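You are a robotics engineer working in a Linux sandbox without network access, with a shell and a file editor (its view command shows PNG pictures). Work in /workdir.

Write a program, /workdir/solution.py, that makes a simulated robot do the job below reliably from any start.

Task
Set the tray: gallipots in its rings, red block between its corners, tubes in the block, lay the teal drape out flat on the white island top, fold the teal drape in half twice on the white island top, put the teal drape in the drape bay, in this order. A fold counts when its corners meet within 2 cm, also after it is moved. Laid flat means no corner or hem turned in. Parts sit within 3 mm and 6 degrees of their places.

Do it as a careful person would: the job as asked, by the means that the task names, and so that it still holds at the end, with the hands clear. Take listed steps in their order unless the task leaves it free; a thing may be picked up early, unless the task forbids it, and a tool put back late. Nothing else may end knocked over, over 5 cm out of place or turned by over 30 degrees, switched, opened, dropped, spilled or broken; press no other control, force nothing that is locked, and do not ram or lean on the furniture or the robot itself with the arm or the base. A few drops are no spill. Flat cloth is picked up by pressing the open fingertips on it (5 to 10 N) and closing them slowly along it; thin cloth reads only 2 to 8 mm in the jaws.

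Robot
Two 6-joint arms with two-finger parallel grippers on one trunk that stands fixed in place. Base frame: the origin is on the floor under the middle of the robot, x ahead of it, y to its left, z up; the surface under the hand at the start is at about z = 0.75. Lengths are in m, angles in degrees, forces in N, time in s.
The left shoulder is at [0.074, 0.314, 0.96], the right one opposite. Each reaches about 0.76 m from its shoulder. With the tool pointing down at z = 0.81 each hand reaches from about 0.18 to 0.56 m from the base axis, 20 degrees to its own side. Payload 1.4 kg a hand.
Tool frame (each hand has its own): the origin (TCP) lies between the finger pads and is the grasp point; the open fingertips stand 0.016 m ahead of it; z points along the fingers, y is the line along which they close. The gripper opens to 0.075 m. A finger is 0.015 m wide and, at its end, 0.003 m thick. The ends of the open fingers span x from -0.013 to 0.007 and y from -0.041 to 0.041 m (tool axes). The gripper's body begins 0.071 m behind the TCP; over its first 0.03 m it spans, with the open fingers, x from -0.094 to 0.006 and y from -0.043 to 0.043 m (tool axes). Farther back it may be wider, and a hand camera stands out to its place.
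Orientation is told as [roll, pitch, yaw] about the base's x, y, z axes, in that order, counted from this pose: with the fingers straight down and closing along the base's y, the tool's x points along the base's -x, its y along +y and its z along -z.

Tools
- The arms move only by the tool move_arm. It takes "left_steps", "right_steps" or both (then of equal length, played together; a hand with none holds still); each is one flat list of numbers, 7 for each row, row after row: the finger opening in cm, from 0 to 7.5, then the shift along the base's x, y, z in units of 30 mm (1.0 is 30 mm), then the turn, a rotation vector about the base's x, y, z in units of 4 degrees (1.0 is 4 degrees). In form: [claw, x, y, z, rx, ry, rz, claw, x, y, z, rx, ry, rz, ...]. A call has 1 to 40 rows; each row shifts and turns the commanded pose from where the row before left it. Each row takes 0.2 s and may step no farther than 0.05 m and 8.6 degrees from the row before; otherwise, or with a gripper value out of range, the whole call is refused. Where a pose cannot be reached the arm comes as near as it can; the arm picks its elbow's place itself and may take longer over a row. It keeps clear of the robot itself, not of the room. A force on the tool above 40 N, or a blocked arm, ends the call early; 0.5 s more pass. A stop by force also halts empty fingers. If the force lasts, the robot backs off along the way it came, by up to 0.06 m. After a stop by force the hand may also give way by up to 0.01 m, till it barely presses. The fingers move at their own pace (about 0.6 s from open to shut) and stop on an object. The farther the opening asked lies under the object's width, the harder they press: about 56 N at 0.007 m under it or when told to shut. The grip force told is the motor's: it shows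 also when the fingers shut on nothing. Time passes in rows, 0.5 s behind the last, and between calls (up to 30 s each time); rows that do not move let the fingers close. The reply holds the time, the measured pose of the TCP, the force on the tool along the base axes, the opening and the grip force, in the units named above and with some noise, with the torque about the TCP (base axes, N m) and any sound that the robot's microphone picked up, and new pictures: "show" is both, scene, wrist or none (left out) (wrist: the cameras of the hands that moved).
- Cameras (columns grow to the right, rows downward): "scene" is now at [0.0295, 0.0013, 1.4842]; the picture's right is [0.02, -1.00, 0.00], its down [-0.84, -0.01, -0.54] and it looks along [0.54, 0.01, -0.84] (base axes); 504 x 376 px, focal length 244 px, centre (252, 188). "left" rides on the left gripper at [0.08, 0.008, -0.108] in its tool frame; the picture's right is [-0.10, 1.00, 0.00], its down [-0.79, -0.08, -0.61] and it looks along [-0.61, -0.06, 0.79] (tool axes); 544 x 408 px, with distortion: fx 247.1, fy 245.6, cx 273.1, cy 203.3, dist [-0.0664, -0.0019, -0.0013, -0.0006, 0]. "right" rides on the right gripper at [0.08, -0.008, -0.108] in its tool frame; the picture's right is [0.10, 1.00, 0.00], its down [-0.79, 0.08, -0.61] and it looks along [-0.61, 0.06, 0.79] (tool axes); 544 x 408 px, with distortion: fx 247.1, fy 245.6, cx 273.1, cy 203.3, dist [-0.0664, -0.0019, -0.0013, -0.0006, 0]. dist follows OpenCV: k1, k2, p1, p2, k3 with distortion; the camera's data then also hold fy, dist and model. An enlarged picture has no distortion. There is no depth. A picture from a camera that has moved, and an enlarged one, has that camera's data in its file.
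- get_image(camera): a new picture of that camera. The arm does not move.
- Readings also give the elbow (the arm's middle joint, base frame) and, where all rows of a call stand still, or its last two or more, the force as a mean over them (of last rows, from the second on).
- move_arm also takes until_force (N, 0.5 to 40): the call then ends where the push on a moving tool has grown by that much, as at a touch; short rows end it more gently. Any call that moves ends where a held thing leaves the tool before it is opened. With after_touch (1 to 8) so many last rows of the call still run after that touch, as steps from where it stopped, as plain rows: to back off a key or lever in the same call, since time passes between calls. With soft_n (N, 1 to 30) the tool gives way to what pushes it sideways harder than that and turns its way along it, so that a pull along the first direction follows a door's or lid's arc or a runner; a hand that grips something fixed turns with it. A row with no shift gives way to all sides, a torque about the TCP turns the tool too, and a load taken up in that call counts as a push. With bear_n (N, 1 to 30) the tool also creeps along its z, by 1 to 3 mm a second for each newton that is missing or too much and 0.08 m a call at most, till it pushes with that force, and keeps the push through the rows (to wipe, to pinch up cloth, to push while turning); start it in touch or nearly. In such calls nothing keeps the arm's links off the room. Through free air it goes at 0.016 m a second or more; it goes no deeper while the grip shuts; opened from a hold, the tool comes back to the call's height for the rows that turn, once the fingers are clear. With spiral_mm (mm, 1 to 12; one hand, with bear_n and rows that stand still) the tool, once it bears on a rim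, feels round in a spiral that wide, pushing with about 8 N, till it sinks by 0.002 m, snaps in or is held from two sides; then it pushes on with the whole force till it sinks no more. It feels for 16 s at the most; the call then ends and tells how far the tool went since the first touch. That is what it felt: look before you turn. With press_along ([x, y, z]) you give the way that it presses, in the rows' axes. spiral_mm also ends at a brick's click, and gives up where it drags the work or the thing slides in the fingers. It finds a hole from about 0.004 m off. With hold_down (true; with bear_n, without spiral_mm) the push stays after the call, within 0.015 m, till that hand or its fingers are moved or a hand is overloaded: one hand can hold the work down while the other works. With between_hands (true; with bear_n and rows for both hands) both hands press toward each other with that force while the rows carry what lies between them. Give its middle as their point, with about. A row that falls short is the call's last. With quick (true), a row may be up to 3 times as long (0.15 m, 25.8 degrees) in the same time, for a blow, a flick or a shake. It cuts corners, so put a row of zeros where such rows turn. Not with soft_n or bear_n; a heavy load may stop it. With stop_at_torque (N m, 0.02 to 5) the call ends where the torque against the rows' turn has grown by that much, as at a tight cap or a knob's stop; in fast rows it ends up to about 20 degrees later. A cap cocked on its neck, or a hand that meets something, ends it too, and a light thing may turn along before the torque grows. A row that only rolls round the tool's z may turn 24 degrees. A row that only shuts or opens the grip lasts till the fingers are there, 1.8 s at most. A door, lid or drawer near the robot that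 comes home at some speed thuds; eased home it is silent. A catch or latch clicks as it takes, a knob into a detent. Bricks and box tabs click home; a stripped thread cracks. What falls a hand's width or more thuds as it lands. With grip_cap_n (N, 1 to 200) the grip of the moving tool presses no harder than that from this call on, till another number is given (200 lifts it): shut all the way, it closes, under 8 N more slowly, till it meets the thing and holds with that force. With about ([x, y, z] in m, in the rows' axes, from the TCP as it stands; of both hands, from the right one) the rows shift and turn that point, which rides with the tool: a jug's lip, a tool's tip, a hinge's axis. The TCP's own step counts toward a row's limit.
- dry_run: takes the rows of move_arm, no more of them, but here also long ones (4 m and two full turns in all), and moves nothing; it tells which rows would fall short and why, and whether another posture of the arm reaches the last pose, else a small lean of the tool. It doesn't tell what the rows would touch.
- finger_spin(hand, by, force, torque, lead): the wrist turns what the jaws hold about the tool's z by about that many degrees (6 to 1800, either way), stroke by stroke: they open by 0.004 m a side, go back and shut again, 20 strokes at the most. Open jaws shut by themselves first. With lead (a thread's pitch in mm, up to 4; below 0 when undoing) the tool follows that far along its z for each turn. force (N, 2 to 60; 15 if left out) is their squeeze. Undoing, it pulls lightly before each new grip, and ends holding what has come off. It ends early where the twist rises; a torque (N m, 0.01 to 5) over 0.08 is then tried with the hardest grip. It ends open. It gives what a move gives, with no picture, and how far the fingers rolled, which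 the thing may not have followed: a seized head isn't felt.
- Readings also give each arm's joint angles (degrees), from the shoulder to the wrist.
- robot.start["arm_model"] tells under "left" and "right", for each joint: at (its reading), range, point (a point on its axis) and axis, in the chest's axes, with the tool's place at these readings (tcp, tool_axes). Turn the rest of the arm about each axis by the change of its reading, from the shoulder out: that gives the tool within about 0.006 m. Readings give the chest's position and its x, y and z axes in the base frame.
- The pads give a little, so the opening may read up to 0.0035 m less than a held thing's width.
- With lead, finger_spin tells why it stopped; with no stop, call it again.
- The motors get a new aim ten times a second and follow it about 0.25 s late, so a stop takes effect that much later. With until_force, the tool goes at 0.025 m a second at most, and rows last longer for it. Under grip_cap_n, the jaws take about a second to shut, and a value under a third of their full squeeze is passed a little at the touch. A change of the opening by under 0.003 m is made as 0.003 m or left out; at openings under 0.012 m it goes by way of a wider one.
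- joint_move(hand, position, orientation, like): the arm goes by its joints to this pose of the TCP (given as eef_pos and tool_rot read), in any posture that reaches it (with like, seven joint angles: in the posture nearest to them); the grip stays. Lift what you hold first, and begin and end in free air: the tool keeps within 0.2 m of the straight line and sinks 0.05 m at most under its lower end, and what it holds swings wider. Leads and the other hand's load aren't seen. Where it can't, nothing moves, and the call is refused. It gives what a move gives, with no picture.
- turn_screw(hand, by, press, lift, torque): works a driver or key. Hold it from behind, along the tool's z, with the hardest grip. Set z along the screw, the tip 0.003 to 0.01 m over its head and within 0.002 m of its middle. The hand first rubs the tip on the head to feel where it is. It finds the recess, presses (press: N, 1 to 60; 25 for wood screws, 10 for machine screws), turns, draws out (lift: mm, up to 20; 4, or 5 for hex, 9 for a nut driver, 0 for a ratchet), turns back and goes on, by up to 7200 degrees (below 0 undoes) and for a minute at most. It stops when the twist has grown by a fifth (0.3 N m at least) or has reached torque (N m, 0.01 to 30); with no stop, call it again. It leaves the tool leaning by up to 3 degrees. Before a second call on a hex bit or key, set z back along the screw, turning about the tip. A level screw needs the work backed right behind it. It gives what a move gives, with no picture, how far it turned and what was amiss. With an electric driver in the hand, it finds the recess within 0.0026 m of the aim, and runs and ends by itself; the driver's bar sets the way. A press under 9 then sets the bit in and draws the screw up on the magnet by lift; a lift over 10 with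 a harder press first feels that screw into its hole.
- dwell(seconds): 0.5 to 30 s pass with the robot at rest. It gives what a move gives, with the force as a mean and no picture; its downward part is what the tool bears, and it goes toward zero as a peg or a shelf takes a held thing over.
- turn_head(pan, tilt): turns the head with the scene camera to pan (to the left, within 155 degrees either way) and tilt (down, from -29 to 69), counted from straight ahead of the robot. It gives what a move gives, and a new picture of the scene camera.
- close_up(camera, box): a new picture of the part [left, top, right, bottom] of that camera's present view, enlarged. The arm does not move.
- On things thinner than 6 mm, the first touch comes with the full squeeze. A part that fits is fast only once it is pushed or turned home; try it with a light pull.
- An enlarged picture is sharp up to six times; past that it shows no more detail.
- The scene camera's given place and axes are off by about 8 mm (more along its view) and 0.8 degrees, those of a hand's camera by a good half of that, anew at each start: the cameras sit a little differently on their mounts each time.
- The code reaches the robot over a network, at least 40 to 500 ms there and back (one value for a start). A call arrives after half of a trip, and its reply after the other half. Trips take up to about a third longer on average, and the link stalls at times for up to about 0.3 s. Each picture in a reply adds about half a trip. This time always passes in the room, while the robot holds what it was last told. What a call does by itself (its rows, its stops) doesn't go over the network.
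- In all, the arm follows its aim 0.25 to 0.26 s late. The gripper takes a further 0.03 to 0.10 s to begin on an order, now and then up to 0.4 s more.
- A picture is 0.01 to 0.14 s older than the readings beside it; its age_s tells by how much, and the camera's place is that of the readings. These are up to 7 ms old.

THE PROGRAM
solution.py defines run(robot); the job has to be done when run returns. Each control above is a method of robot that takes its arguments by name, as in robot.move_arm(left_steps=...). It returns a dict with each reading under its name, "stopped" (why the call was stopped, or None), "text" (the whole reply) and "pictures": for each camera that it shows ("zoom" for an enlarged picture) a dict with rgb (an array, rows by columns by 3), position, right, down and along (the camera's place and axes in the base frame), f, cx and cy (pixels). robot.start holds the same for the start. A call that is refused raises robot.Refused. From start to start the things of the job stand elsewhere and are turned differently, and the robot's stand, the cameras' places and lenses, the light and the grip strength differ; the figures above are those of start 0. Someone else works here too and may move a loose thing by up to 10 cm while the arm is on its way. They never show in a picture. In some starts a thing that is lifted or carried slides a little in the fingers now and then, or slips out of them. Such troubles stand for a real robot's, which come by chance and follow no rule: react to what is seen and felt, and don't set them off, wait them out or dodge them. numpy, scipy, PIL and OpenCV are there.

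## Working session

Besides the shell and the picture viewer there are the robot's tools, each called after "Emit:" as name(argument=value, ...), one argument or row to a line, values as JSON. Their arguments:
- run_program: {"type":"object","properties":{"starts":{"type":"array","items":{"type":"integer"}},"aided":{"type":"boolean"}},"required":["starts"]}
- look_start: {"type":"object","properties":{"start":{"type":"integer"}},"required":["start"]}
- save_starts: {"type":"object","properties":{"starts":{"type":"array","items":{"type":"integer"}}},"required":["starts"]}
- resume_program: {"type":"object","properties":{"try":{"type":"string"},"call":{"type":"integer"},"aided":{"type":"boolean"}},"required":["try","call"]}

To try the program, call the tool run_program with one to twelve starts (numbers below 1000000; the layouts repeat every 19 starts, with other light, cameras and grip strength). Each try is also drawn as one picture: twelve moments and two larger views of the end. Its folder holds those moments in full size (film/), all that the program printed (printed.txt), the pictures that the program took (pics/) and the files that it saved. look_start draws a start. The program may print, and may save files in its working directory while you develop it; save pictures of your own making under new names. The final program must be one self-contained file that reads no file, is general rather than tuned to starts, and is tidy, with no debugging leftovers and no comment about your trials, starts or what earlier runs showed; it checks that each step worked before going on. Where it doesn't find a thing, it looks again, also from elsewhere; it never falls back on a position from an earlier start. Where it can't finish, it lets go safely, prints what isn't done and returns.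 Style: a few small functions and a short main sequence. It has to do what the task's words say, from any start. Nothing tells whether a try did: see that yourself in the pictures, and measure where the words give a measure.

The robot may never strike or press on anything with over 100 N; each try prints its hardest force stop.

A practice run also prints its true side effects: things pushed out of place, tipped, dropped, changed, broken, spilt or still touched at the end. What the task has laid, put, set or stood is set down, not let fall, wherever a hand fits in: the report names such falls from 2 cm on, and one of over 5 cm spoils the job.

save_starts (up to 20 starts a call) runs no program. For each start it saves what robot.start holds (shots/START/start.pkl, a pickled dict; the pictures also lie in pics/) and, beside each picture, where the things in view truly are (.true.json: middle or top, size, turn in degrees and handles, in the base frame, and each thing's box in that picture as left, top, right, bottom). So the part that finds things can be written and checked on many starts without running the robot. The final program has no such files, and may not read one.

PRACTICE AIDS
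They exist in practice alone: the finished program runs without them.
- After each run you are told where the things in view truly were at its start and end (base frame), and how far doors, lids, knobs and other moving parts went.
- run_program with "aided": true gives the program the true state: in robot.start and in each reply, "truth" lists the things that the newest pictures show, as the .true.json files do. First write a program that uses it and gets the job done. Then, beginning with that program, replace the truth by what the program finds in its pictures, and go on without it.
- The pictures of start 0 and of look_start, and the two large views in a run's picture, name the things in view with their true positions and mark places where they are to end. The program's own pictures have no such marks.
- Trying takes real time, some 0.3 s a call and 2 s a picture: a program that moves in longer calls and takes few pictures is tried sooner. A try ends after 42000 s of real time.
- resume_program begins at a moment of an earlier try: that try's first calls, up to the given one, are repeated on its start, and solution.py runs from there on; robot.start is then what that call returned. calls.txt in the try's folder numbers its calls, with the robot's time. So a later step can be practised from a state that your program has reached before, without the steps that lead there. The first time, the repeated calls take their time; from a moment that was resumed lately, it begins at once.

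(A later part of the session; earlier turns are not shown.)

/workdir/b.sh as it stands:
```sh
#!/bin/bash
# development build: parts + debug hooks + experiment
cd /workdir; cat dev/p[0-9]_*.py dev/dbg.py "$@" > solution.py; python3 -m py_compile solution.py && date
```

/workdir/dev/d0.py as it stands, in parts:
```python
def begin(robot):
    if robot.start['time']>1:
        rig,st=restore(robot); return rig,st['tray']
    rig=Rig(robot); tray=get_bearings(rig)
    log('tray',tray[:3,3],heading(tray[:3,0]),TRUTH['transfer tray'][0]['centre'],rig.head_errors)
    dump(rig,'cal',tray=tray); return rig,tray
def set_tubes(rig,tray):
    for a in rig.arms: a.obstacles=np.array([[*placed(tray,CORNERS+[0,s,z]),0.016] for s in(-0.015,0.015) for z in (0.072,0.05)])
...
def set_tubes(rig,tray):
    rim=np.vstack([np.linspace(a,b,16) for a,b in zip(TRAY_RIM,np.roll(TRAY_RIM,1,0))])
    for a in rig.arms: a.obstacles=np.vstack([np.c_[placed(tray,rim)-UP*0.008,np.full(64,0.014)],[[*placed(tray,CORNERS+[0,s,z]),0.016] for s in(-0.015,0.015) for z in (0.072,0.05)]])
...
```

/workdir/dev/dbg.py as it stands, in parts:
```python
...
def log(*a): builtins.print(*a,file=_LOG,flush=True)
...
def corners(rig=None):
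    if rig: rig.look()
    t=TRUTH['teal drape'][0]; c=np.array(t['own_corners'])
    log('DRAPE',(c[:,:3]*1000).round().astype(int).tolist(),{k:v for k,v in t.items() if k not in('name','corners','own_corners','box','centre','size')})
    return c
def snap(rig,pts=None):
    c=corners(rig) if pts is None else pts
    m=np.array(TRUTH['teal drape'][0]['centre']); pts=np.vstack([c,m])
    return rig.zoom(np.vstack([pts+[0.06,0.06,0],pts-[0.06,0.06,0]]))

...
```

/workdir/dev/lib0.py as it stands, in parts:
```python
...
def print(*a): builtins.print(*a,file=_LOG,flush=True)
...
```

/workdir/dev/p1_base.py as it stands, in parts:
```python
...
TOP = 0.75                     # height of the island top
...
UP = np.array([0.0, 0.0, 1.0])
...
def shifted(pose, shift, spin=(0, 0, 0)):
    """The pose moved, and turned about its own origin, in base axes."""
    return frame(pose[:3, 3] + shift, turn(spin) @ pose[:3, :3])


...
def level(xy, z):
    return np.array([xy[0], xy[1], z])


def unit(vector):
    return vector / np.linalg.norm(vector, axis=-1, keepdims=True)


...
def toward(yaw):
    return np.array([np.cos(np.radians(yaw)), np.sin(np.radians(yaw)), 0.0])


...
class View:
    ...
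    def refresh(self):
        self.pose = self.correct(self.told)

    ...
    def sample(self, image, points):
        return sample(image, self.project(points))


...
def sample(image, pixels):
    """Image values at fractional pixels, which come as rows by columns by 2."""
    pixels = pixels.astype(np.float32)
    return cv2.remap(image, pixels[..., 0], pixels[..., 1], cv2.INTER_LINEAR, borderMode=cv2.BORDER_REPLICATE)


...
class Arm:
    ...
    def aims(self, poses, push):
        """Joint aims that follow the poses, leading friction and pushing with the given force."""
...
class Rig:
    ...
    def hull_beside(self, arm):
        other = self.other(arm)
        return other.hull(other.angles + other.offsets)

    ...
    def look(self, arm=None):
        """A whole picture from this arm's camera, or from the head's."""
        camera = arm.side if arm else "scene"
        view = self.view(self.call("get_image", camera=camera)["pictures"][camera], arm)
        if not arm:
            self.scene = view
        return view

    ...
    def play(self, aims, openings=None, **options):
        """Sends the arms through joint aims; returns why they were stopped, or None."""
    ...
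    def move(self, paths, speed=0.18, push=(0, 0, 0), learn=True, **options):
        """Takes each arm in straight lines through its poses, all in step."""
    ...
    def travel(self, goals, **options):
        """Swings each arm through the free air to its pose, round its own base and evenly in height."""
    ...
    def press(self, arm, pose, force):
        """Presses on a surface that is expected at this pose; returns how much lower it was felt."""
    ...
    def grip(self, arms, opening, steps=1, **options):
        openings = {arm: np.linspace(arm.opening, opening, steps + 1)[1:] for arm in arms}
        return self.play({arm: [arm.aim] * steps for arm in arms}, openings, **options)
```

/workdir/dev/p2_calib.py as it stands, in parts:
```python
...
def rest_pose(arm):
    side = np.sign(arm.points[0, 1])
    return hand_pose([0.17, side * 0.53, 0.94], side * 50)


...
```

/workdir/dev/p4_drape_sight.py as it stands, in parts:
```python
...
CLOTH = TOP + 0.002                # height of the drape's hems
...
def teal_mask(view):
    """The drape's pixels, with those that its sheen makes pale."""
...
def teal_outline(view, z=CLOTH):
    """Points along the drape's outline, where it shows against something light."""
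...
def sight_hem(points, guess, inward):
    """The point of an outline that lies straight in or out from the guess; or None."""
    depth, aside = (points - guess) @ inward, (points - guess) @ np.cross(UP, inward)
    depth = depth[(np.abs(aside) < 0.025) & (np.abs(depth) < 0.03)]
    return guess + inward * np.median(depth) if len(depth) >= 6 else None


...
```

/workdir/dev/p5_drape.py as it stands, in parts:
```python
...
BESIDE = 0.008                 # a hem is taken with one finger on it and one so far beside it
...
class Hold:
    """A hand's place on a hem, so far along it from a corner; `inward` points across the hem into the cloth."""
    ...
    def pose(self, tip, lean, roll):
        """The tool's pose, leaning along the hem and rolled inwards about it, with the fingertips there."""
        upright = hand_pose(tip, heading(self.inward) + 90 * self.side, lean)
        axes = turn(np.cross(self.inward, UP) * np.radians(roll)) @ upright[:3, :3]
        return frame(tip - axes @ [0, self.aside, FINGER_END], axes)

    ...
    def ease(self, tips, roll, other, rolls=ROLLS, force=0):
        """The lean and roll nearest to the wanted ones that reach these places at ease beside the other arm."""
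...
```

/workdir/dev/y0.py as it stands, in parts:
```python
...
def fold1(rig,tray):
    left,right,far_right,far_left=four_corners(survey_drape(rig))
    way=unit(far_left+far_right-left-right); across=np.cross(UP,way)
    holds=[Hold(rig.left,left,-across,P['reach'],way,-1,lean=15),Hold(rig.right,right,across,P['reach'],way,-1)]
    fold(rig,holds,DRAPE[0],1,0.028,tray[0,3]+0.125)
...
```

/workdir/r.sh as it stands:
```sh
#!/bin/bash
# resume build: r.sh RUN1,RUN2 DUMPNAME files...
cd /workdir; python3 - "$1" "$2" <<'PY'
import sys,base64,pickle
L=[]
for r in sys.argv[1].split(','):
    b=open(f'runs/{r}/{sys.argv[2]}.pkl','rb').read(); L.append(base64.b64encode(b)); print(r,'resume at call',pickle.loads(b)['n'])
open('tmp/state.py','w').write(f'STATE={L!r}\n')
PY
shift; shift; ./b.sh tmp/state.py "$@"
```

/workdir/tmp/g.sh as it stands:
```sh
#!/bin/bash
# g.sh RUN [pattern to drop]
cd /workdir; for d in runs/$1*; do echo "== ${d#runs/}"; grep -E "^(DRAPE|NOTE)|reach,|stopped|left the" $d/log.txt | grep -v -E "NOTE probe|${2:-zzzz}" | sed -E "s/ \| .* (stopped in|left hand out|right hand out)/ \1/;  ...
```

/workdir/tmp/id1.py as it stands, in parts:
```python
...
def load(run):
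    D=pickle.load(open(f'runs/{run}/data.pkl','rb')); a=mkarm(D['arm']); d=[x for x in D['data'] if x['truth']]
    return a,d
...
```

Emit:
run_program(
  starts=[9,4,11,0,14,10,3,2],
  aided=true,
)

```text
start 9: the program ran to its end; ended at 326 s after 197 calls; force stops 0; side effects: none; picture: runs/045_start9/film.png
truly, at the start (base frame, m): steel gallipot middle [0.295, 0.306, 0.765], turned -78.0 degrees; steel gallipot middle [0.361, 0.283, 0.765], turned -91.0 degrees; red tube block middle [0.435, 0.279, 0.764], turned -99.0 degrees; flushing tube middle [0.529, 0.255, 0.794], turned -75.0 degrees; flushing tube middle [0.571, 0.266, 0.794], turned -75.0 degrees; teal drape middle [0.462, -0.344, 0.756], its own corners [[0.314, -0.248, 0.751], [0.423, -0.584, 0.751], [0.583, -0.43, 0.751], [0.482, -0.108, 0.751]], 48% lying open; white island top top [0.475, -0.265, 0.75], turned -90.0 degrees; drape bay top [0.486, 0.08, 0.754], turned -90.0 degrees; transfer tray middle [0.428, 0.08, 0.76], turned -90.0 degrees; island labels drawer middle [0.36, 0.015, 0.617], slid to 0.0 (shut 0.0, open 0.361); white tube stand middle [0.55, 0.261, 0.763], turned -75.0 degrees
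truly, at the end (base frame, m): teal drape middle [0.384, -0.182, 0.757], its own corners [[0.521, -0.161, 0.751], [0.492, -0.136, 0.765], [0.518, -0.16, 0.751], [0.283, -0.155, 0.752]], 29% lying open; white island top top [0.475, -0.265, 0.75], turned -90.0 degrees; drape bay top [0.486, 0.08, 0.754], turned -90.0 degrees; transfer tray middle [0.428, 0.08, 0.76], turned -90.0 degrees; island labels drawer middle [0.36, 0.015, 0.617], slid to 0.0 (shut 0.0, open 0.361); island denuding drawer middle [0.36, -0.595, 0.617], slid to 0.0 (shut 0.0, open 0.361); island fourth cable flap middle [0.808, -0.112, 0.742], turned to -0.0 degrees (shut 0.0, open 95.0)
truly, parts that move: island labels drawer slides from 0 (shut) to 361 (open) mm: 0 at the start, 0 to 0 on the way, 0 at the end; island denuding drawer slides from 0 (shut) to 361 (open) mm: 0 at the start, 0 to 0 on the way, 0 at the end; island tissue drawer slides from 0 (shut) to 361 (open) mm: 0 at the start, 0 to 0 on the way, 0 at the end; island blocks drawer slides from 0 (shut) to 361 (open) mm: 0 at the start, 0 to 0 on the way, 0 at the end; island third cable flap turns from 0 (shut) to 95 (open) degrees: -0 at the start, -0 to -0 on the way, -0 at the end; island fourth cable flap turns from 0 (shut) to 95 (open) degrees: -0 at the start, -0 to -0 on the way, -0 at the end

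start 4: the program ran to its end; ended at 316 s after 199 calls; force stops 0; side effects: none; picture: runs/045_start4/film.png
truly, at the start (base frame, m): steel gallipot middle [0.306, 0.308, 0.765], turned -158.0 degrees; steel gallipot middle [0.438, 0.328, 0.765], turned -105.0 degrees; red tube block middle [0.497, 0.331, 0.764], turned -91.0 degrees; flushing tube middle [0.553, 0.345, 0.794], turned -90.0 degrees; flushing tube middle [0.597, 0.345, 0.794], turned -90.0 degrees; teal drape middle [0.443, -0.259, 0.756], its own corners [[0.305, -0.148, 0.751], [0.378, -0.493, 0.751], [0.554, -0.357, 0.751], [0.486, -0.026, 0.751]], 47% lying open; white island top top [0.525, -0.215, 0.75], turned -90.0 degrees; drape bay top [0.536, 0.13, 0.754], turned -90.0 degrees; transfer tray middle [0.478, 0.13, 0.76], turned -90.0 degrees; island labels drawer middle [0.41, 0.065, 0.617], slid to 0.0 (shut 0.0, open 0.361); white tube stand middle [0.575, 0.345, 0.763], turned -90.0 degrees
truly, at the end (base frame, m): steel gallipot middle [0.306, 0.308, 0.765], turned -158.0 degrees; steel gallipot middle [0.438, 0.328, 0.765], turned -105.0 degrees; red tube block middle [0.497, 0.331, 0.764], turned -91.0 degrees; flushing tube middle [0.553, 0.345, 0.794], turned -90.0 degrees; flushing tube middle [0.597, 0.345, 0.794], turned -90.0 degrees; teal drape middle [0.505, 0.047, 0.764], its own corners [[0.62, -0.05, 0.756], [0.615, -0.021, 0.761], [0.613, -0.038, 0.751], [0.487, 0.187, 0.755]], 34% lying open; white island top top [0.525, -0.215, 0.75], turned -90.0 degrees; drape bay top [0.536, 0.13, 0.754], turned -90.0 degrees; island denuding drawer middle [0.41, -0.545, 0.617], slid to 0.0 (shut 0.0, open 0.361)
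truly, parts that move: island labels drawer slides from 0 (shut) to 361 (open) mm: 0 at the start, 0 to 0 on the way, 0 at the end; island denuding drawer slides from 0 (shut) to 361 (open) mm: 0 at the start, 0 to 0 on the way, 0 at the end; island tissue drawer slides from 0 (shut) to 361 (open) mm: 0 at the start, 0 to 0 on the way, 0 at the end; island blocks drawer slides from 0 (shut) to 361 (open) mm: 0 at the start, 0 to 0 on the way, 0 at the end; island fourth cable flap turns from 0 (shut) to 95 (open) degrees: -0 at the start, -0 to -0 on the way, -0 at the end; island third cable flap turns from 0 (shut) to 95 (open) degrees: -0 at the start, -0 to -0 on the way, -0 at the end

start 11: the program ran to its end; ended at 249 s after 135 calls; force stops 0; side effects: none; picture: runs/045_start11/film.png
truly, at the start (base frame, m): steel gallipot middle [0.26, 0.421, 0.765], turned 161.0 degrees; steel gallipot middle [0.35, 0.411, 0.765], turned -94.0 degrees; red tube block middle [0.465, 0.419, 0.764], turned 109.0 degrees; flushing tube middle [0.581, 0.422, 0.794], turned -111.0 degrees; flushing tube middle [0.623, 0.407, 0.794], turned -111.0 degrees; teal drape middle [0.469, -0.171, 0.756], its own corners [[0.376, -0.021, 0.751], [0.332, -0.371, 0.751], [0.543, -0.3, 0.751], [0.587, 0.035, 0.751]], 47% lying open; white island top top [0.475, -0.115, 0.75], turned -90.0 degrees; drape bay top [0.486, 0.23, 0.754], turned -90.0 degrees; transfer tray middle [0.428, 0.23, 0.76], turned -90.0 degrees; white tube stand middle [0.602, 0.414, 0.763], turned -111.0 degrees; island labels drawer middle [0.36, 0.165, 0.617], slid to 0.0 (shut 0.0, open 0.361)
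truly, at the end (base frame, m): steel gallipot middle [0.26, 0.421, 0.765], turned 161.0 degrees; steel gallipot middle [0.35, 0.411, 0.765], turned -94.0 degrees; red tube block middle [0.465, 0.419, 0.764], turned 109.0 degrees; flushing tube middle [0.581, 0.422, 0.794], turned -111.0 degrees; flushing tube middle [0.623, 0.407, 0.794], turned -111.0 degrees; teal drape middle [0.446, -0.044, 0.753], its own corners [[0.28, 0.065, 0.761], [0.616, 0.034, 0.753], [0.633, 0.035, 0.751], [0.283, 0.073, 0.751]], 50% lying open; white island top top [0.475, -0.115, 0.75], turned -90.0 degrees; drape bay top [0.486, 0.23, 0.754], turned -90.0 degrees; island denuding drawer middle [0.36, -0.445, 0.617], slid to 0.0 (shut 0.0, open 0.361); island labels drawer middle [0.36, 0.165, 0.617], slid to 0.0 (shut 0.0, open 0.361); transfer tray middle [0.428, 0.23, 0.76], turned -90.0 degrees
truly, parts that move: island labels drawer slides from 0 (shut) to 361 (open) mm: 0 at the start, 0 to 0 on the way, 0 at the end; island denuding drawer slides from 0 (shut) to 361 (open) mm: 0 at the start, 0 to 0 on the way, 0 at the end; yellow carry incubator lid turns from 0 (shut) to 95 (open) degrees: -0 at the start, -0 to -0 on the way, -0 at the end; yellow carry incubator latch turns from 0 (shut) to 90 (open) degrees: 0 at the start, 0 to 0 on the way, 0 at the end; island tissue drawer slides from 0 (shut) to 361 (open) mm: 0 at the start, 0 to 0 on the way, 0 at the end; island fourth cable flap turns from 0 (shut) to 95 (open) degrees: -0 at the start, -0 to -0 on the way, -0 at the end; island blocks drawer slides from 0 (shut) to 361 (open) mm: 0 at the start, 0 to 0 on the way, 0 at the end; island third cable flap turns from 0 (shut) to 95 (open) degrees: -0 at the start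, -0 to -0 on the way, -0 at the end

start 0: the program ran to its end; ended at 365 s after 212 calls; force stops 0; side effects: none; picture: runs/045_start0/film.png
truly, at the start (base frame, m): steel gallipot middle [0.287, 0.375, 0.765], turned -32.0 degrees; steel gallipot middle [0.36, 0.375, 0.765], turned -90.0 degrees; red tube block middle [0.425, 0.362, 0.764], turned -100.0 degrees; flushing tube middle [0.519, 0.37, 0.794], turned -107.0 degrees; flushing tube middle [0.561, 0.357, 0.794], turned -107.0 degrees; teal drape middle [0.434, -0.245, 0.756], its own corners [[0.354, -0.088, 0.751], [0.28, -0.433, 0.751], [0.496, -0.38, 0.751], [0.569, -0.05, 0.751]], 48% lying open; white island top top [0.475, -0.165, 0.75], turned -90.0 degrees; drape bay top [0.486, 0.18, 0.754], turned -90.0 degrees; transfer tray middle [0.428, 0.18, 0.76], turned -90.0 degrees; island labels drawer middle [0.36, 0.115, 0.617], slid to 0.0 (shut 0.0, open 0.361); white tube stand middle [0.54, 0.363, 0.763], turned -107.0 degrees
truly, at the end (base frame, m): red tube block middle [0.425, 0.362, 0.764], turned -100.0 degrees; flushing tube middle [0.519, 0.37, 0.794], turned -107.0 degrees; flushing tube middle [0.561, 0.357, 0.794], turned -107.0 degrees; teal drape middle [0.403, -0.062, 0.759], its own corners [[0.522, -0.157, 0.759], [0.519, -0.114, 0.763], [0.518, -0.127, 0.751], [0.335, 0.022, 0.787]], 28% lying open; white island top top [0.475, -0.165, 0.75], turned -90.0 degrees; drape bay top [0.486, 0.18, 0.754], turned -90.0 degrees; transfer tray middle [0.428, 0.18, 0.76], turned -90.0 degrees; island labels drawer middle [0.36, 0.115, 0.617], slid to 0.0 (shut 0.0, open 0.361); island denuding drawer middle [0.36, -0.495, 0.617], slid to 0.0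 (shut 0.0, open 0.361); white tube stand middle [0.54, 0.363, 0.763], turned -107.0 degrees; yellow carry incubator lid middle [0.329, -0.905, 0.913], turned to -0.0 degrees (shut 0.0, open 95.0); yellow carry incubator middle [0.34, -0.905, 0.838], turned 90.0 degrees; island fourth cable flap middle [0.808, -0.013, 0.742], turned to -0.0 degrees (shut 0.0, open 95.0)
truly, parts that move: island labels drawer slides from 0 (shut) to 361 (open) mm: 0 at the start, 0 to 0 on the way, 0 at the end; island denuding drawer slides from 0 (shut) to 361 (open) mm: 0 at the start, 0 to 0 on the way, 0 at the end; yellow carry incubator lid turns from 0 (shut) to 95 (open) degrees: -0 at the start, -0 to -0 on the way, -0 at the end; island tissue drawer slides from 0 (shut) to 361 (open) mm: 0 at the start, 0 to 0 on the way, 0 at the end; island blocks drawer slides from 0 (shut) to 361 (open) mm: 0 at the start, 0 to 0 on the way, 0 at the end; island fourth cable flap turns from 0 (shut) to 95 (open) degrees: -0 at the start, -0 to -0 on the way, -0 at the end; island third cable flap turns from 0 (shut) to 95 (open) degrees: -0 at the start, -0 to -0 on the way, -0 at the end

start 14: the program ran to its end; ended at 381 s after 201 calls; force stops 0; side effects: et stand tipped; et pot0 on the floor; et pot1 on the floor; et block on the floor; et stand on the floor; et tube0 on the floor; picture: runs/045_start14/film.png
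truly, at the start (base frame, m): steel gallipot middle [0.297, 0.261, 0.765], turned -72.0 degrees; steel gallipot middle [0.381, 0.255, 0.765], turned 105.0 degrees; red tube block middle [0.491, 0.275, 0.764], turned -83.0 degrees; flushing tube middle [0.564, 0.294, 0.794], turned -93.0 degrees; flushing tube middle [0.608, 0.292, 0.794], turned -93.0 degrees; teal drape middle [0.379, -0.332, 0.756], its own corners [[0.26, -0.202, 0.751], [0.279, -0.554, 0.751], [0.473, -0.445, 0.751], [0.458, -0.109, 0.751]], 47% lying open; white island top top [0.475, -0.265, 0.75], turned -90.0 degrees; drape bay top [0.486, 0.08, 0.754], turned -90.0 degrees; transfer tray middle [0.428, 0.08, 0.76], turned -90.0 degrees; island labels drawer middle [0.36, 0.015, 0.617], slid to 0.0 (shut 0.0, open 0.361); white tube stand middle [0.586, 0.293, 0.763], turned -93.0 degrees
truly, at the end (base frame, m): flushing tube middle [0.72, 0.53, 0.009], turned 84.0 degrees; teal drape middle [0.423, -0.161, 0.757], its own corners [[0.525, -0.243, 0.768], [0.526, -0.253, 0.763], [0.528, -0.26, 0.751], [0.371, -0.058, 0.751]], 29% lying open; white island top top [0.475, -0.265, 0.75], turned -90.0 degrees; drape bay top [0.539, 0.259, 0.754], turned -91.0 degrees; island denuding drawer middle [0.36, -0.595, 0.617], slid to 0.0 (shut 0.0, open 0.361); transfer tray middle [0.481, 0.26, 0.76], turned -91.0 degrees
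truly, parts that move: island labels drawer slides from 0 (shut) to 361 (open) mm: 0 at the start, 0 to 0 on the way, 0 at the end; island denuding drawer slides from 0 (shut) to 361 (open) mm: 0 at the start, 0 to 0 on the way, 0 at the end; island blocks drawer slides from 0 (shut) to 361 (open) mm: 0 at the start, 0 to 0 on the way, 0 at the end; island fourth cable flap turns from 0 (shut) to 95 (open) degrees: -0 at the start, -0 to -0 on the way, -0 at the end; island third cable flap turns from 0 (shut) to 95 (open) degrees: -0 at the start, -0 to -0 on the way, -0 at the end

start 10: the program ran to its end; ended at 319 s after 193 calls; force stops 0; side effects: none; picture: runs/045_start10/film.png
truly, at the start (base frame, m): steel gallipot middle [0.323, 0.312, 0.765], turned 144.0 degrees; steel gallipot middle [0.421, 0.3, 0.765], turned -82.0 degrees; red tube block middle [0.497, 0.337, 0.764], turned -100.0 degrees; flushing tube middle [0.571, 0.342, 0.794], turned -99.0 degrees; flushing tube middle [0.615, 0.335, 0.794], turned -99.0 degrees; teal drape middle [0.485, -0.261, 0.756], its own corners [[0.338, -0.164, 0.751], [0.444, -0.501, 0.751], [0.605, -0.347, 0.751], [0.507, -0.026, 0.751]], 47% lying open; white island top top [0.525, -0.215, 0.75], turned -90.0 degrees; drape bay top [0.536, 0.13, 0.754], turned -90.0 degrees; transfer tray middle [0.478, 0.13, 0.76], turned -90.0 degrees; island labels drawer middle [0.41, 0.065, 0.617], slid to 0.0 (shut 0.0, open 0.361); white tube stand middle [0.593, 0.339, 0.763], turned -99.0 degrees
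truly, at the end (base frame, m): steel gallipot middle [0.421, 0.3, 0.765], turned -82.0 degrees; red tube block middle [0.497, 0.337, 0.764], turned -100.0 degrees; flushing tube middle [0.571, 0.342, 0.794], turned -99.0 degrees; flushing tube middle [0.615, 0.335, 0.794], turned -99.0 degrees; teal drape middle [0.422, -0.126, 0.756], its own corners [[0.536, -0.2, 0.754], [0.532, -0.184, 0.756], [0.531, -0.192, 0.751], [0.5, -0.159, 0.781]], 27% lying open; white island top top [0.525, -0.215, 0.75], turned -90.0 degrees; drape bay top [0.536, 0.13, 0.754], turned -90.0 degrees; transfer tray middle [0.478, 0.13, 0.76], turned -90.0 degrees; island labels drawer middle [0.41, 0.065, 0.617], slid to 0.0 (shut 0.0, open 0.361); island denuding drawer middle [0.41, -0.545, 0.617], slid to 0.0 (shut 0.0, open 0.361); island tissue drawer middle [0.402, 0.065, 0.428], slid to 0.0 (shut 0.0, open 0.361); white tube stand middle [0.593, 0.339, 0.763], turned -99.0 degrees
truly, parts that move: island labels drawer slides from 0 (shut) to 361 (open) mm: 0 at the start, 0 to 0 on the way, 0 at the end; island denuding drawer slides from 0 (shut) to 361 (open) mm: 0 at the start, 0 to 0 on the way, 0 at the end; island tissue drawer slides from 0 (shut) to 361 (open) mm: 0 at the start, 0 to 0 on the way, 0 at the end; island blocks drawer slides from 0 (shut) to 361 (open) mm: 0 at the start, 0 to 0 on the way, 0 at the end; island fourth cable flap turns from 0 (shut) to 95 (open) degrees: -0 at the start, -0 to -0 on the way, -0 at the end; island third cable flap turns from 0 (shut) to 95 (open) degrees: -0 at the start, -0 to -0 on the way, -0 at the end

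start 3: the program ran to its end; ended at 306 s after 138 calls; force stops 0; side effects: none; picture: runs/045_start3/film.png
truly, at the start (base frame, m): steel gallipot middle [0.314, 0.423, 0.765], turned 122.0 degrees; steel gallipot middle [0.399, 0.449, 0.765], turned -63.0 degrees; red tube block middle [0.531, 0.421, 0.764], turned -99.0 degrees; flushing tube middle [0.629, 0.447, 0.794], turned -86.0 degrees; flushing tube middle [0.673, 0.45, 0.794], turned -86.0 degrees; teal drape middle [0.429, -0.178, 0.756], its own corners [[0.363, -0.015, 0.751], [0.259, -0.352, 0.751], [0.479, -0.318, 0.751], [0.58, 0.004, 0.751]], 47% lying open; white island top top [0.525, -0.115, 0.75], turned -90.0 degrees; drape bay top [0.536, 0.23, 0.754], turned -90.0 degrees; transfer tray middle [0.478, 0.23, 0.76], turned -90.0 degrees; island labels drawer middle [0.41, 0.165, 0.617], slid to 0.0 (shut 0.0, open 0.361)
truly, at the end (base frame, m): steel gallipot middle [0.314, 0.423, 0.765], turned 122.0 degrees; steel gallipot middle [0.399, 0.449, 0.765], turned -63.0 degrees; red tube block middle [0.531, 0.421, 0.764], turned -99.0 degrees; flushing tube middle [0.629, 0.447, 0.794], turned -86.0 degrees; flushing tube middle [0.673, 0.45, 0.794], turned -86.0 degrees; teal drape middle [0.473, -0.06, 0.753], its own corners [[0.317, 0.069, 0.753], [0.639, 0.014, 0.772], [0.649, 0.021, 0.751], [0.298, 0.043, 0.752]], 50% lying open; white island top top [0.525, -0.115, 0.75], turned -90.0 degrees; drape bay top [0.536, 0.23, 0.754], turned -90.0 degrees; island denuding drawer middle [0.41, -0.445, 0.617], slid to 0.0 (shut 0.0, open 0.361); island labels drawer middle [0.41, 0.165, 0.617], slid to 0.0 (shut 0.0, open 0.361); transfer tray middle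 [0.478, 0.23, 0.76], turned -90.0 degrees
truly, parts that move: island labels drawer slides from 0 (shut) to 361 (open) mm: 0 at the start, 0 to 0 on the way, 0 at the end; yellow carry incubator lid turns from 0 (shut) to 95 (open) degrees: -0 at the start, -0 to -0 on the way, -0 at the end; island denuding drawer slides from 0 (shut) to 361 (open) mm: 0 at the start, 0 to 0 on the way, 0 at the end; island tissue drawer slides from 0 (shut) to 361 (open) mm: 0 at the start, 0 to 0 on the way, 0 at the end; island blocks drawer slides from 0 (shut) to 361 (open) mm: 0 at the start, 0 to 0 on the way, 0 at the end; yellow carry incubator latch turns from 0 (shut) to 90 (open) degrees: 0 at the start, 0 to 0 on the way, 0 at the end; yellow carry incubator power switch turns from -11 (shut) to 11 (open) degrees: -11 at the start, -11 to -11 on the way, -11 at the end; island fourth cable flap turns from 0 (shut) to 95 (open) degrees: -0 at the start, -0 to -0 on the way, -0 at the end

start 2: the program ran to its end; ended at 339 s after 205 calls; force stops 0; side effects: none; picture: runs/045_start2/film.png
truly, at the start (base frame, m): steel gallipot middle [0.286, 0.352, 0.765], turned -104.0 degrees; steel gallipot middle [0.37, 0.327, 0.765], turned -84.0 degrees; red tube block middle [0.484, 0.326, 0.764], turned -111.0 degrees; flushing tube middle [0.573, 0.314, 0.794], turned -62.0 degrees; flushing tube middle [0.612, 0.335, 0.794], turned -62.0 degrees; teal drape middle [0.353, -0.274, 0.756], its own corners [[0.236, -0.142, 0.751], [0.249, -0.494, 0.751], [0.446, -0.39, 0.751], [0.435, -0.053, 0.751]], 48% lying open; white island top top [0.475, -0.215, 0.75], turned -90.0 degrees; drape bay top [0.486, 0.13, 0.754], turned -90.0 degrees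; transfer tray middle [0.428, 0.13, 0.76], turned -90.0 degrees; island labels drawer middle [0.36, 0.065, 0.617], slid to 0.0 (shut 0.0, open 0.361); white tube stand middle [0.593, 0.324, 0.763], turned -62.0 degrees
truly, at the end (base frame, m): red tube block middle [0.484, 0.326, 0.764], turned -111.0 degrees; flushing tube middle [0.573, 0.314, 0.794], turned -62.0 degrees; flushing tube middle [0.612, 0.335, 0.794], turned -62.0 degrees; teal drape middle [0.4, -0.122, 0.755], its own corners [[0.518, -0.185, 0.759], [0.517, -0.17, 0.76], [0.512, -0.175, 0.751], [0.486, -0.189, 0.764]], 26% lying open; white island top top [0.475, -0.215, 0.75], turned -90.0 degrees; drape bay top [0.486, 0.13, 0.754], turned -90.0 degrees; transfer tray middle [0.428, 0.13, 0.76], turned -90.0 degrees; island labels drawer middle [0.36, 0.065, 0.617], slid to 0.0 (shut 0.0, open 0.361); island denuding drawer middle [0.36, -0.545, 0.617], slid to 0.0 (shut 0.0, open 0.361); white tube stand middle [0.593, 0.324, 0.763], turned -62.0 degrees
truly, parts that move: island labels drawer slides from 0 (shut) to 361 (open) mm: 0 at the start, 0 to 0 on the way, 0 at the end; island denuding drawer slides from 0 (shut) to 361 (open) mm: 0 at the start, 0 to 0 on the way, 0 at the end; yellow carry incubator lid turns from 0 (shut) to 95 (open) degrees: -0 at the start, -0 to -0 on the way, -0 at the end; island tissue drawer slides from 0 (shut) to 361 (open) mm: 0 at the start, 0 to 0 on the way, 0 at the end; island blocks drawer slides from 0 (shut) to 361 (open) mm: 0 at the start, 0 to 0 on the way, 0 at the end; island fourth cable flap turns from 0 (shut) to 95 (open) degrees: -0 at the start, -0 to -0 on the way, -0 at the end; island third cable flap turns from 0 (shut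) to 95 (open) degrees: -0 at the start, -0 to -0 on the way, -0 at the end
```

```bash
cd /workdir && tmp/g.sh 045 "NOTE (slide|\{|press|closer|down|free)|DRAPE" | sed -E 's/sides .* AB DC AD BC AC BD//; s/touch (left|right) [^r]*/\1 /' | awk '/^==/{printf "\n%s\n",$0;next}{printf "%s | ",$0}' | cut -c1-1500
```

```text
== 045_start0
scoop left .0027 taken .0257 reach .031 | scoop right .0027 taken .0269 reach .0296 | left roll -.0 | right roll -1.0 | flat flat True  336 356 411 408 541 531  | scoop right .0023 taken .0255 reach .0162 | scoop left .0008 taken .0283 reach .0145 | scoop left .0023 taken .0292 reach .013 | left roll -6.0 lean 15.0 J3 59.0 | right roll -12.0 lean .0 J3 95.0 | fold1 flat False  339 354 10 20 351 342  | landed 9 -3 5 -1 12 16  | turned flat False  338 350 9 20 349 338  | turned 1 9 4 -12 0 16  | scoop right .002 taken .0309 reach .0174 | clearance .03 | scoop left .002 taken .028 reach .0138 | left roll -11.0 lean 16.0 J3 55.0 | right roll -1.0 lean -35.0 J3 91.0 | fold2 flat False  31 236 252 17 19 229  | packet -13 1 11 17 9 4 -130 -194 38  | twisted flat False  43 238 260 17 31 230  | twisted 1 13 12 4 -30 8 -183 149 36  | FAILED the drape's hem was not where it had been seen 'run' 'stow' 'scoop' 'look_at_hem'  | 
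== 045_start10
scoop left .0026 taken .0286 reach .0291 | scoop right .0021 taken .0276 reach .0318 | left roll -.0 | right roll -.0 | flat flat True  345 357 408 405 541 533  | scoop right .0021 taken .0266 reach .0268 | scoop left .0018 taken .0258 reach .0258 | left roll 11.0 lean 15.0 J3 55.0 | right roll -12.0 lean .0 J3 64.0 | right roll -12.0 lean .0 J3 64.0 | fold1 flat False  328 357 14 33 351 334  | landed 13 -5 2 -15 22 20  | clearance .029 | turned flat False  328 357 13 33 351 333  | turned 6 12 2 -24 -11 20  | scoop right .0018 taken .0304 reach .0176 | scoop left .0023 taken .0309 reach .0168 | left roll -.0 lean 14.0 J3 48.0 | right roll -1.0 lean -35.0 J3 82.0 | fold2 flat False  16 54 61 8 9 48  | packet -7 3 4 9 3 2 -38 -24 30  | twisted flat False  16 54 60 9 9 47  | twisted 1 8 5 5 -8 3 -31 33 30  | FAILED the drape's hem was not where it had been seen 'run' 'stow' 'scoop' 'look_at_hem'  | 
== 045_start11
scoop left .0028 taken .0317 reach .0351 | scoop right .0019 taken .0273 reach .028 | left roll -.0 | right roll .0 | flat flat True  349 355 411 406 543 536  | scoop right .0008 taken .0246 reach .014 | scoop right .0014 taken .0279 reach .012 | scoop left .0019 taken .0245 reach .0161 | left roll -12.0 lean 15.0 J3 52.0 | right roll -11.0 lean 1.0 J3 88.0 | fold1 flat False  342 357 12 16 358 341  | landed -7 1 10 -2 16 2  | turned flat False  337 352 13 17 354 335  | turned -3 -8 10 -17 -1 2  | FAILED the drape is out of the right arm's reach 'run' 'fold2' 'fold' 'scoop' 'ease'  | 
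== 045_start14
scoop left .0022 taken .0292 reach .0283 | scoop right .0029 taken .0274 reach .0305 | left roll -.0 | right roll -1.0 | flat flat True  342 357 410 404 543 529  | scoop right .0022 taken .0278 reach .0286 | scoop left .0019 taken .0267 reach .0295 | left roll 17.0 lean 15.0 J3 52.0 | right roll -12.0 lean .0 J3 87.0 | fold1 flat False  333 354 12 21 345 343  | landed 3 -10 7 -6 12 17  | turned flat False  333 350 10 21 343 340  | turned 7 4 7 -11 -6 17  | scoop right .0022 taken .0285 reach .0184 | clearance .021 | clearance .017 | clearance .024 | clearance .023 | scoop left .0022 taken .0336 reach .0212 | left roll 6.0 lean 16.0 J3 56.0 | right roll -1.0 lean -35.0 J3 81.0 | fold2 flat False  10 258 244 14 23 252  | packet -6 -4 12 -14 -9 17 -132 -222 0  | twisted flat False  11 260 246 14 24 254  | twisted -2 7 12 -3 17 17 -162 204 0  | scoop left .0029 taken .0362 reach .0697 | left roll -17.0 | bay flat False  11 255 241 14 24 249  | bay -2 7 12 -3 17 17 -157 202 0  | 
== 045_start2
scoop left .0023 taken .0288 reach .0293 | scoop right .0021 taken .0269 reach .0304 | left roll -1.0 | right roll -1.0 | flat flat True  343 357 406 412 544 532  | scoop right .0023 taken .0247 reach .0301 | scoop left .0022 taken .0267 reach .0263 | left roll 5.0 lean 14.0 J3 49.0 | right roll -12.0 lean .0 J3 84.0 | fold1 flat False  334 353 13 23 348 339  | landed -12 -5 2 -2 14 19  | turned flat False  327 341 15 22 339 329  | turned 1 -15 2 -12 -1 19  | scoop right .0027 taken .0336 reach .0159 | clearance .015 | clearance .01 | clearance .012 | clearance .018 | scoop left .0027 taken .0295 reach .0173 | clearance .02 | left roll 6.0 lean 15.0 J3 5.0 | right roll -1.0 lean -35.0 J3 102.0 | fold2 flat False  13 31 33 11 13 36  | packet -3 7 9 10 3 8 2 -29 11  | twisted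 flat False  15 32 32 11 14 36  | twisted 5 5 9 6 -10 8 -26 -14 13  | FAILED the drape's hem was not where it had been seen 'run' 'stow' 'scoop' 'look_at_hem'  | 
== 045_start3
scoop left .0029 taken .0282 reach .0323 | scoop right .0019 taken .0259 reach .029 | left roll -1.0 | right roll -.0 | flat flat True  349 357 410 408 541 540  | scoop right .0021 taken .0253 reach .0289 | scoop left .0021 taken .0259 reach .0309 | left roll 6.0 lean 15.0 J3 58.0 | right roll -12.0 lean -.0 J3 92.0 | fold1 flat False  330 355 34 25 338 346  | landed 27 -21 1 -8 11 21  | turned flat False  327 351 32 24 335 342  | turned 19 26 1 -10 -7 21  | FAILED the drape is out of the right arm's reach 'run' 'fold2' 'fold' 'scoop' 'ease'  | 
== 045_start4
scoop left .0025 taken .0267 reach .0296 | scoop right .0027 taken .0274 reach .0301 | left roll -1.0 | right roll -.0 | flat flat True  340 357 414 406 541 534  | scoop right .0023 taken .0266 reach .0143 | scoop left .0021 taken .0269 reach .0158 | left roll 5.0 lean 14.0 J3 47.0 | right roll -12.0 lean .0 J3 65.0 | fold1 flat False  344 354 4 21 358 340  | landed -1 4 1 -2 14 16  | turned flat False  340 348 6 21 353 334  | turned -5 3 2 -14 1 16  | scoop right .0019 taken .0297 reach .0165 | clearance .027 | scoop left .0021 taken .033 reach .0236 | left roll 11.0 lean 15.0 J3 54.0 | right roll -1.0 lean -35.0 J3 86.0 | fold2 flat False  29 282 291 22 14 271  | packet -21 6 5 8 4 11 -213 -186 0  | twisted flat False  29 283 293 21 14 272  | twisted -1 21 5 7 -7 10 -246 141 0  | scoop left .0025 taken .0319 reach .0804 | left roll -12.0 | bay flat False  29 257 271 19 14 244  | bay 2 17 10 7 -12 5 -126 225 4  | 
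== 045_start9
scoop left .0025 taken .0291 reach .0381 | scoop right .0021 taken .0267 reach .0317 | left roll -.0 | right roll -.0 | flat flat True  335 356 409 407 539 530  | scoop right .0023 taken .0258 reach .0126 | scoop left .0019 taken .0275 reach .012 | left roll 17.0 lean 15.0 J3 57.0 | right roll -12.0 lean .0 J3 71.0 | fold1 flat False  337 352 11 18 344 345  | landed 5 -8 7 -9 7 15  | turned flat False  331 344 10 19 338 337  | turned 7 6 6 -8 -9 15  | scoop right .0023 taken .0311 reach .0163 | clearance .026 | clearance .02 | clearance .026 | #133 move_arm t=247.2 stopped in row 3 left hand : the held thing left the tool | scoop left .0 taken .0326 reach .0195 | clearance .025 | clearance .023 | clearance .021 | clearance .025 | clearance .027 | scoop left .0019 taken .0327 reach .016 | left roll 11.0 lean 15.0 J3 51.0 | right roll -9.0 lean -35.0 J3 87.0 | fold2 flat False  22 236 202 37 46 213  | packet -34 -8 13 -29 -24 28 -130 -198 3  | twisted flat False  40 235 238 38 3 210  | twisted -26 24 14 3 -1 0 -235 5 1  | FAILED the drape's hem was not where it had been seen 'run' 'stow' 'scoop' 'look_at_hem'  | 
```

```bash
cd /workdir
cat > dev/e22.py <<'E'
SETS=[(5,5,10,.032),(7,7,10,.032),(5,5,20,.032),(10,3,12,.036),(9,9,10,.032),(3,14,12,.032),(6,6,20,.042),(4.5,4.5,10,.042)]
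def trial(rig,name,hem,inward,side,prm,pair):
    t0,t1,force,bite=prm; arm=rig.right; opening=bite+BESIDE; arm.opening=opening
    hold=Hold(arm,hem,np.zeros(3),0,inward,side)
    tip=level(hem+inward*0.01,TOP); over=tip+UP*0.06
    rig.travel({arm:hold.pose(over,*hold.ease([tip+UP*0.01,over],3,rig.hull_beside(arm)))})
    view=rig.look(arm); c0=corners()
    for _ in range(3):
        view.refresh(); pts=teal_outline(view); seen=sight_hem(pts,hem,inward)
        if seen is None: log('NOTE T',name,'unseen'); return
        hem=level(seen,TOP); tip=hem+inward*(bite-opening/2)+UP*0.002
        lean,_=hold.ease([tip,tip+inward*opening/2],t0,rig.hull_beside(arm),[t0],force)
        lower=rig.press(arm,hold.pose(tip,lean,t0),force)
        if abs(lower)<0.004: break
    tilt=np.degrees(np.arcsin(arm.pose[:3,2]@inward))
    inner=level(hold.tip+inward*opening/2,TOP)
    widths=np.r_[np.arange(opening-0.004,0.0115,-0.004),0]
    poses=[hold.pose(inner-inward*max(w,0.003)/2+UP*0.002,lean,t) for w,t in zip(widths,np.linspace(t0,t1,len(widths)))]
    if rig.play({arm:arm.aims(poses,-force*UP)},{arm:widths}): rig.grip([arm],0)
    rig.move({arm:[shifted(poses[-1],UP*0.012),shifted(poses[-1],UP*0.04+inward*0.015)]},speed=0.06,learn=False)
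    view=rig.look(arm); c=corners(); w=arm.width
    left=view.sample(teal_mask(view).astype(np.float32),level(hem+inward*0.008,CLOTH)[None,None])[0,0]
    log('NOTE T',name,SETS.index(prm),'tilt',round(tilt,1),'lean',lean,'w',w,'left',round(float(left),1),'z',[int(1000*(c[i][2]-TOP)) for i in pair],'e0',((c0[pair[0]]-c0[pair[1]])@inward*1000).round() if pair else '','n',view.n)
    rig.move({arm:[shifted(poses[-1],UP*0.004)]},speed=0.06,learn=False)
    ws=[0.012,0.026,0.04]
    rig.play({arm:arm.aims([shifted(poses[-1],UP*0.005-inward*x/2) for x in ws],np.zeros(3))},{arm:ws})
    rig.move({arm:[shifted(arm.pose,UP*0.07)]},speed=0.1,learn=False)
def run(robot):
    rig,tray=begin(robot); set_tubes(rig,tray)
    k=int(np.argmin([abs(robot.start['time']-t) for t in TIMES]))
    X,Y=toward(0),toward(90)
    for j in range(8):
        try:
            rig.travel({rig.right:rest_pose(rig.right)}) if j in (0,) else None
            c=corners(rig); u=unit(level(c[3]-c[2],0)); v=np.cross(u,UP)
            name,hem,inward,side,pair=[('ADside',c[3]-v*0.018,-u,1,(0,3)),('BCside',c[2]-v*0.018,u,-1,(1,2)),
               ('mid',(c[2]+c[3])/2,-v,1,()),('Lside',c[3]-v*0.11,-u,1,()),('Rside',c[2]-v*0.11,u,-1,()),
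               ('q1',c[3]-u*0.095,-v,1,()),('q3',c[2]+u*0.095,-v,1,()),('ADhem',c[3]-u*0.018,-v,1,(0,3))][j]
            trial(rig,name,level(hem,TOP),inward,side,SETS[(j+k)%8],pair)
        except Failed as e:
            log('NOTE T FAILED',j,e)
    snap(rig)
E
python3 - <<'E' > tmp/times.py
import re,pickle
T=[]
for s in (9,4,11,0,14,10,3,2):
    n=pickle.load(open(f'/workdir/runs/045_start{s}/fold1.pkl','rb'))['n']
    t=[float(m.group(2)) for m in (re.match(r'#(\d+) \w+ t=([\d.]+)',l) for l in open(f'/workdir/runs/045_start{s}/log.txt')) if m and int(m.group(1))<=n][-1]
    T.append(t)
print('TIMES=',T)
E
cat tmp/times.py; ./r.sh $(for s in 9 4 11 0 14 10 3 2; do echo -n "045_start$s,"; done | sed 's/,$//') fold1 tmp/times.py dev/d0.py dev/y0.py dev/e22.py; grep -n "^ *8[0-9]\b" runs/045_start9/calls.txt | head -8; grep -E "^#(8[0-9]|9[0-9]|10[0-9]) " runs/045_start9/log.txt | grep -E "turn_head|close_up" | cut -c1-80
```

```text
TIMES= [175.8, 165.1, 204.1, 221.0, 196.4, 178.4, 252.9, 212.1]
045_start9 resume at call 100
045_start4 resume at call 100
045_start11 resume at call 113
045_start0 resume at call 123
045_start14 resume at call 100
045_start10 resume at call 102
045_start3 resume at call 116
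045_start2 resume at call 118
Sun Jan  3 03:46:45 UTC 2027
80:80 149.6 s get_image
81:81 149.7 s get_image
82:82 151.1 s move_arm
83:83 152.2 s move_arm
84:84 153.1 s move_arm
85:85 153.9 s move_arm
86:86 155.9 s move_arm
87:87 156.7 s move_arm
#91 close_up t=None {'camera': 'scene', 'box': [245, 149, 369, 241]}
#94 close_up t=None {'camera': 'scene', 'box': [244, 148, 369, 241]}
#99 turn_head t=175.8 {'pan': -6, 'tilt': 58}
#100 close_up t=None {'camera': 'scene', 'box': [253, 160, 383, 257]}
#102 turn_head t=177.3 {'pan': -6, 'tilt': 58}
#103 close_up t=None {'camera': 'scene', 'box': [253, 160, 383, 257]}
```

Emit:
resume_program(
  try="045_start9",
  call=100,
  aided=true,
)

```text
start 9: the program ran to its end; ended at 303 s after 94 calls; force stops 0; side effects: none; picture: runs/046_start9/film.png
truly, at the start (base frame, m): steel gallipot middle [0.295, 0.306, 0.765], turned -78.0 degrees; steel gallipot middle [0.361, 0.283, 0.765], turned -91.0 degrees; red tube block middle [0.435, 0.279, 0.764], turned -99.0 degrees; flushing tube middle [0.529, 0.255, 0.794], turned -75.0 degrees; flushing tube middle [0.571, 0.266, 0.794], turned -75.0 degrees; teal drape middle [0.462, -0.344, 0.756], its own corners [[0.314, -0.248, 0.751], [0.423, -0.584, 0.751], [0.583, -0.43, 0.751], [0.482, -0.108, 0.751]], 48% lying open; white island top top [0.475, -0.265, 0.75], turned -90.0 degrees; drape bay top [0.486, 0.08, 0.754], turned -90.0 degrees; transfer tray middle [0.428, 0.08, 0.76], turned -90.0 degrees; island labels drawer middle [0.36, 0.015, 0.617], slid to 0.0 (shut 0.0, open 0.361); white tube stand middle [0.55, 0.261, 0.763], turned -75.0 degrees
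truly, at the end (base frame, m): steel gallipot middle [0.295, 0.306, 0.765], turned -78.0 degrees; steel gallipot middle [0.361, 0.283, 0.765], turned -91.0 degrees; red tube block middle [0.435, 0.279, 0.764], turned -99.0 degrees; flushing tube middle [0.529, 0.255, 0.794], turned -75.0 degrees; flushing tube middle [0.571, 0.266, 0.794], turned -75.0 degrees; teal drape middle [0.393, -0.269, 0.754], its own corners [[0.453, -0.085, 0.76], [0.507, -0.421, 0.761], [0.505, -0.409, 0.751], [0.471, -0.088, 0.753]], 48% lying open; white island top top [0.475, -0.265, 0.75], turned -90.0 degrees; drape bay top [0.486, 0.08, 0.754], turned -90.0 degrees; transfer tray middle [0.428, 0.08, 0.76], turned -90.0 degrees; island labels drawer middle [0.36, 0.015, 0.617], slid to 0.0 (shut 0.0, open 0.361); island fourth cable flap middle [0.808, -0.112, 0.742], turned to -0.0 degrees (shut 0.0, open 95.0); white tube stand middle [0.55, 0.261, 0.763], turned -75.0 degrees; island tissue drawer middle [0.352, 0.015, 0.428], slid to 0.0 (shut 0.0, open 0.361)
truly, parts that move: island labels drawer slides from 0 (shut) to 361 (open) mm: 0 at the start, 0 to 0 on the way, 0 at the end; island denuding drawer slides from 0 (shut) to 361 (open) mm: 0 at the start, 0 to 0 on the way, 0 at the end; island tissue drawer slides from 0 (shut) to 361 (open) mm: 0 at the start, 0 to 0 on the way, 0 at the end; island blocks drawer slides from 0 (shut) to 361 (open) mm: 0 at the start, 0 to 0 on the way, 0 at the end; island third cable flap turns from 0 (shut) to 95 (open) degrees: -0 at the start, -0 to -0 on the way, -0 at the end; island fourth cable flap turns from 0 (shut) to 95 (open) degrees: -0 at the start, -0 to -0 on the way, -0 at the end
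```

```bash
cd /workdir; grep "NOTE T" runs/046*/log.txt | cut -c8-
```

```text
ADside 0 tilt 4.9 lean 0 w 0.0032 left 0.0 z [61, 43] e0 8.0 n 110
BCside 1 tilt 6.8 lean 0 w 0.0021 left 0.0 z [46, 41] e0 7.0 n 121
mid 2 tilt 5.7 lean 0 w 0.0021 left 0.0 z [] e0  n 132
Lside 3 tilt 9.9 lean 0 w 0.0019 left 0.0 z [] e0  n 143
Rside 4 tilt 9.2 lean 0 w 0.0019 left 0.2 z [] e0  n 154
q1 5 tilt 3.1 lean 0 w 0.0021 left 0.0 z [] e0  n 167
q3 6 tilt 6.1 lean 0 w 0.0027 left 0.0 z [] e0  n 178
ADhem 7 tilt 4.6 lean 0 w 0.0015 left 0.0 z [30, 3] e0 -11.0 n 189
```

Emit:
resume_program(
  try="045_start4",
  call=100,
  aided=true,
)

```text
start 4: the program ran to its end; ended at 287 s after 94 calls; force stops 0; side effects: none; picture: runs/047_start4/film.png
truly, at the start (base frame, m): steel gallipot middle [0.306, 0.308, 0.765], turned -158.0 degrees; steel gallipot middle [0.438, 0.328, 0.765], turned -105.0 degrees; red tube block middle [0.497, 0.331, 0.764], turned -91.0 degrees; flushing tube middle [0.553, 0.345, 0.794], turned -90.0 degrees; flushing tube middle [0.597, 0.345, 0.794], turned -90.0 degrees; teal drape middle [0.443, -0.259, 0.756], its own corners [[0.305, -0.148, 0.751], [0.378, -0.493, 0.751], [0.554, -0.357, 0.751], [0.486, -0.026, 0.751]], 47% lying open; white island top top [0.525, -0.215, 0.75], turned -90.0 degrees; drape bay top [0.536, 0.13, 0.754], turned -90.0 degrees; transfer tray middle [0.478, 0.13, 0.76], turned -90.0 degrees; island labels drawer middle [0.41, 0.065, 0.617], slid to 0.0 (shut 0.0, open 0.361); white tube stand middle [0.575, 0.345, 0.763], turned -90.0 degrees
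truly, at the end (base frame, m): steel gallipot middle [0.306, 0.308, 0.765], turned -158.0 degrees; steel gallipot middle [0.438, 0.328, 0.765], turned -105.0 degrees; red tube block middle [0.497, 0.331, 0.764], turned -91.0 degrees; flushing tube middle [0.553, 0.345, 0.794], turned -90.0 degrees; flushing tube middle [0.597, 0.345, 0.794], turned -90.0 degrees; teal drape middle [0.422, -0.209, 0.753], its own corners [[0.526, -0.045, 0.751], [0.5, -0.367, 0.753], [0.524, -0.36, 0.756], [0.508, -0.032, 0.751]], 50% lying open; white island top top [0.525, -0.215, 0.75], turned -90.0 degrees; drape bay top [0.536, 0.13, 0.754], turned -90.0 degrees; transfer tray middle [0.478, 0.13, 0.76], turned -90.0 degrees; island labels drawer middle [0.41, 0.065, 0.617], slid to 0.0 (shut 0.0, open 0.361); island fourth cable flap middle [0.858, -0.062, 0.742], turned to -0.0 degrees (shut 0.0, open 95.0); white tube stand middle [0.575, 0.345, 0.763], turned -90.0 degrees; island tissue drawer middle [0.402, 0.065, 0.428], slid to 0.0 (shut 0.0, open 0.361)
truly, parts that move: island labels drawer slides from 0 (shut) to 361 (open) mm: 0 at the start, 0 to 0 on the way, 0 at the end; island denuding drawer slides from 0 (shut) to 361 (open) mm: 0 at the start, 0 to 0 on the way, 0 at the end; island tissue drawer slides from 0 (shut) to 361 (open) mm: 0 at the start, 0 to 0 on the way, 0 at the end; island blocks drawer slides from 0 (shut) to 361 (open) mm: 0 at the start, 0 to 0 on the way, 0 at the end; island fourth cable flap turns from 0 (shut) to 95 (open) degrees: -0 at the start, -0 to -0 on the way, -0 at the end; island third cable flap turns from 0 (shut) to 95 (open) degrees: -0 at the start, -0 to -0 on the way, -0 at the end
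```

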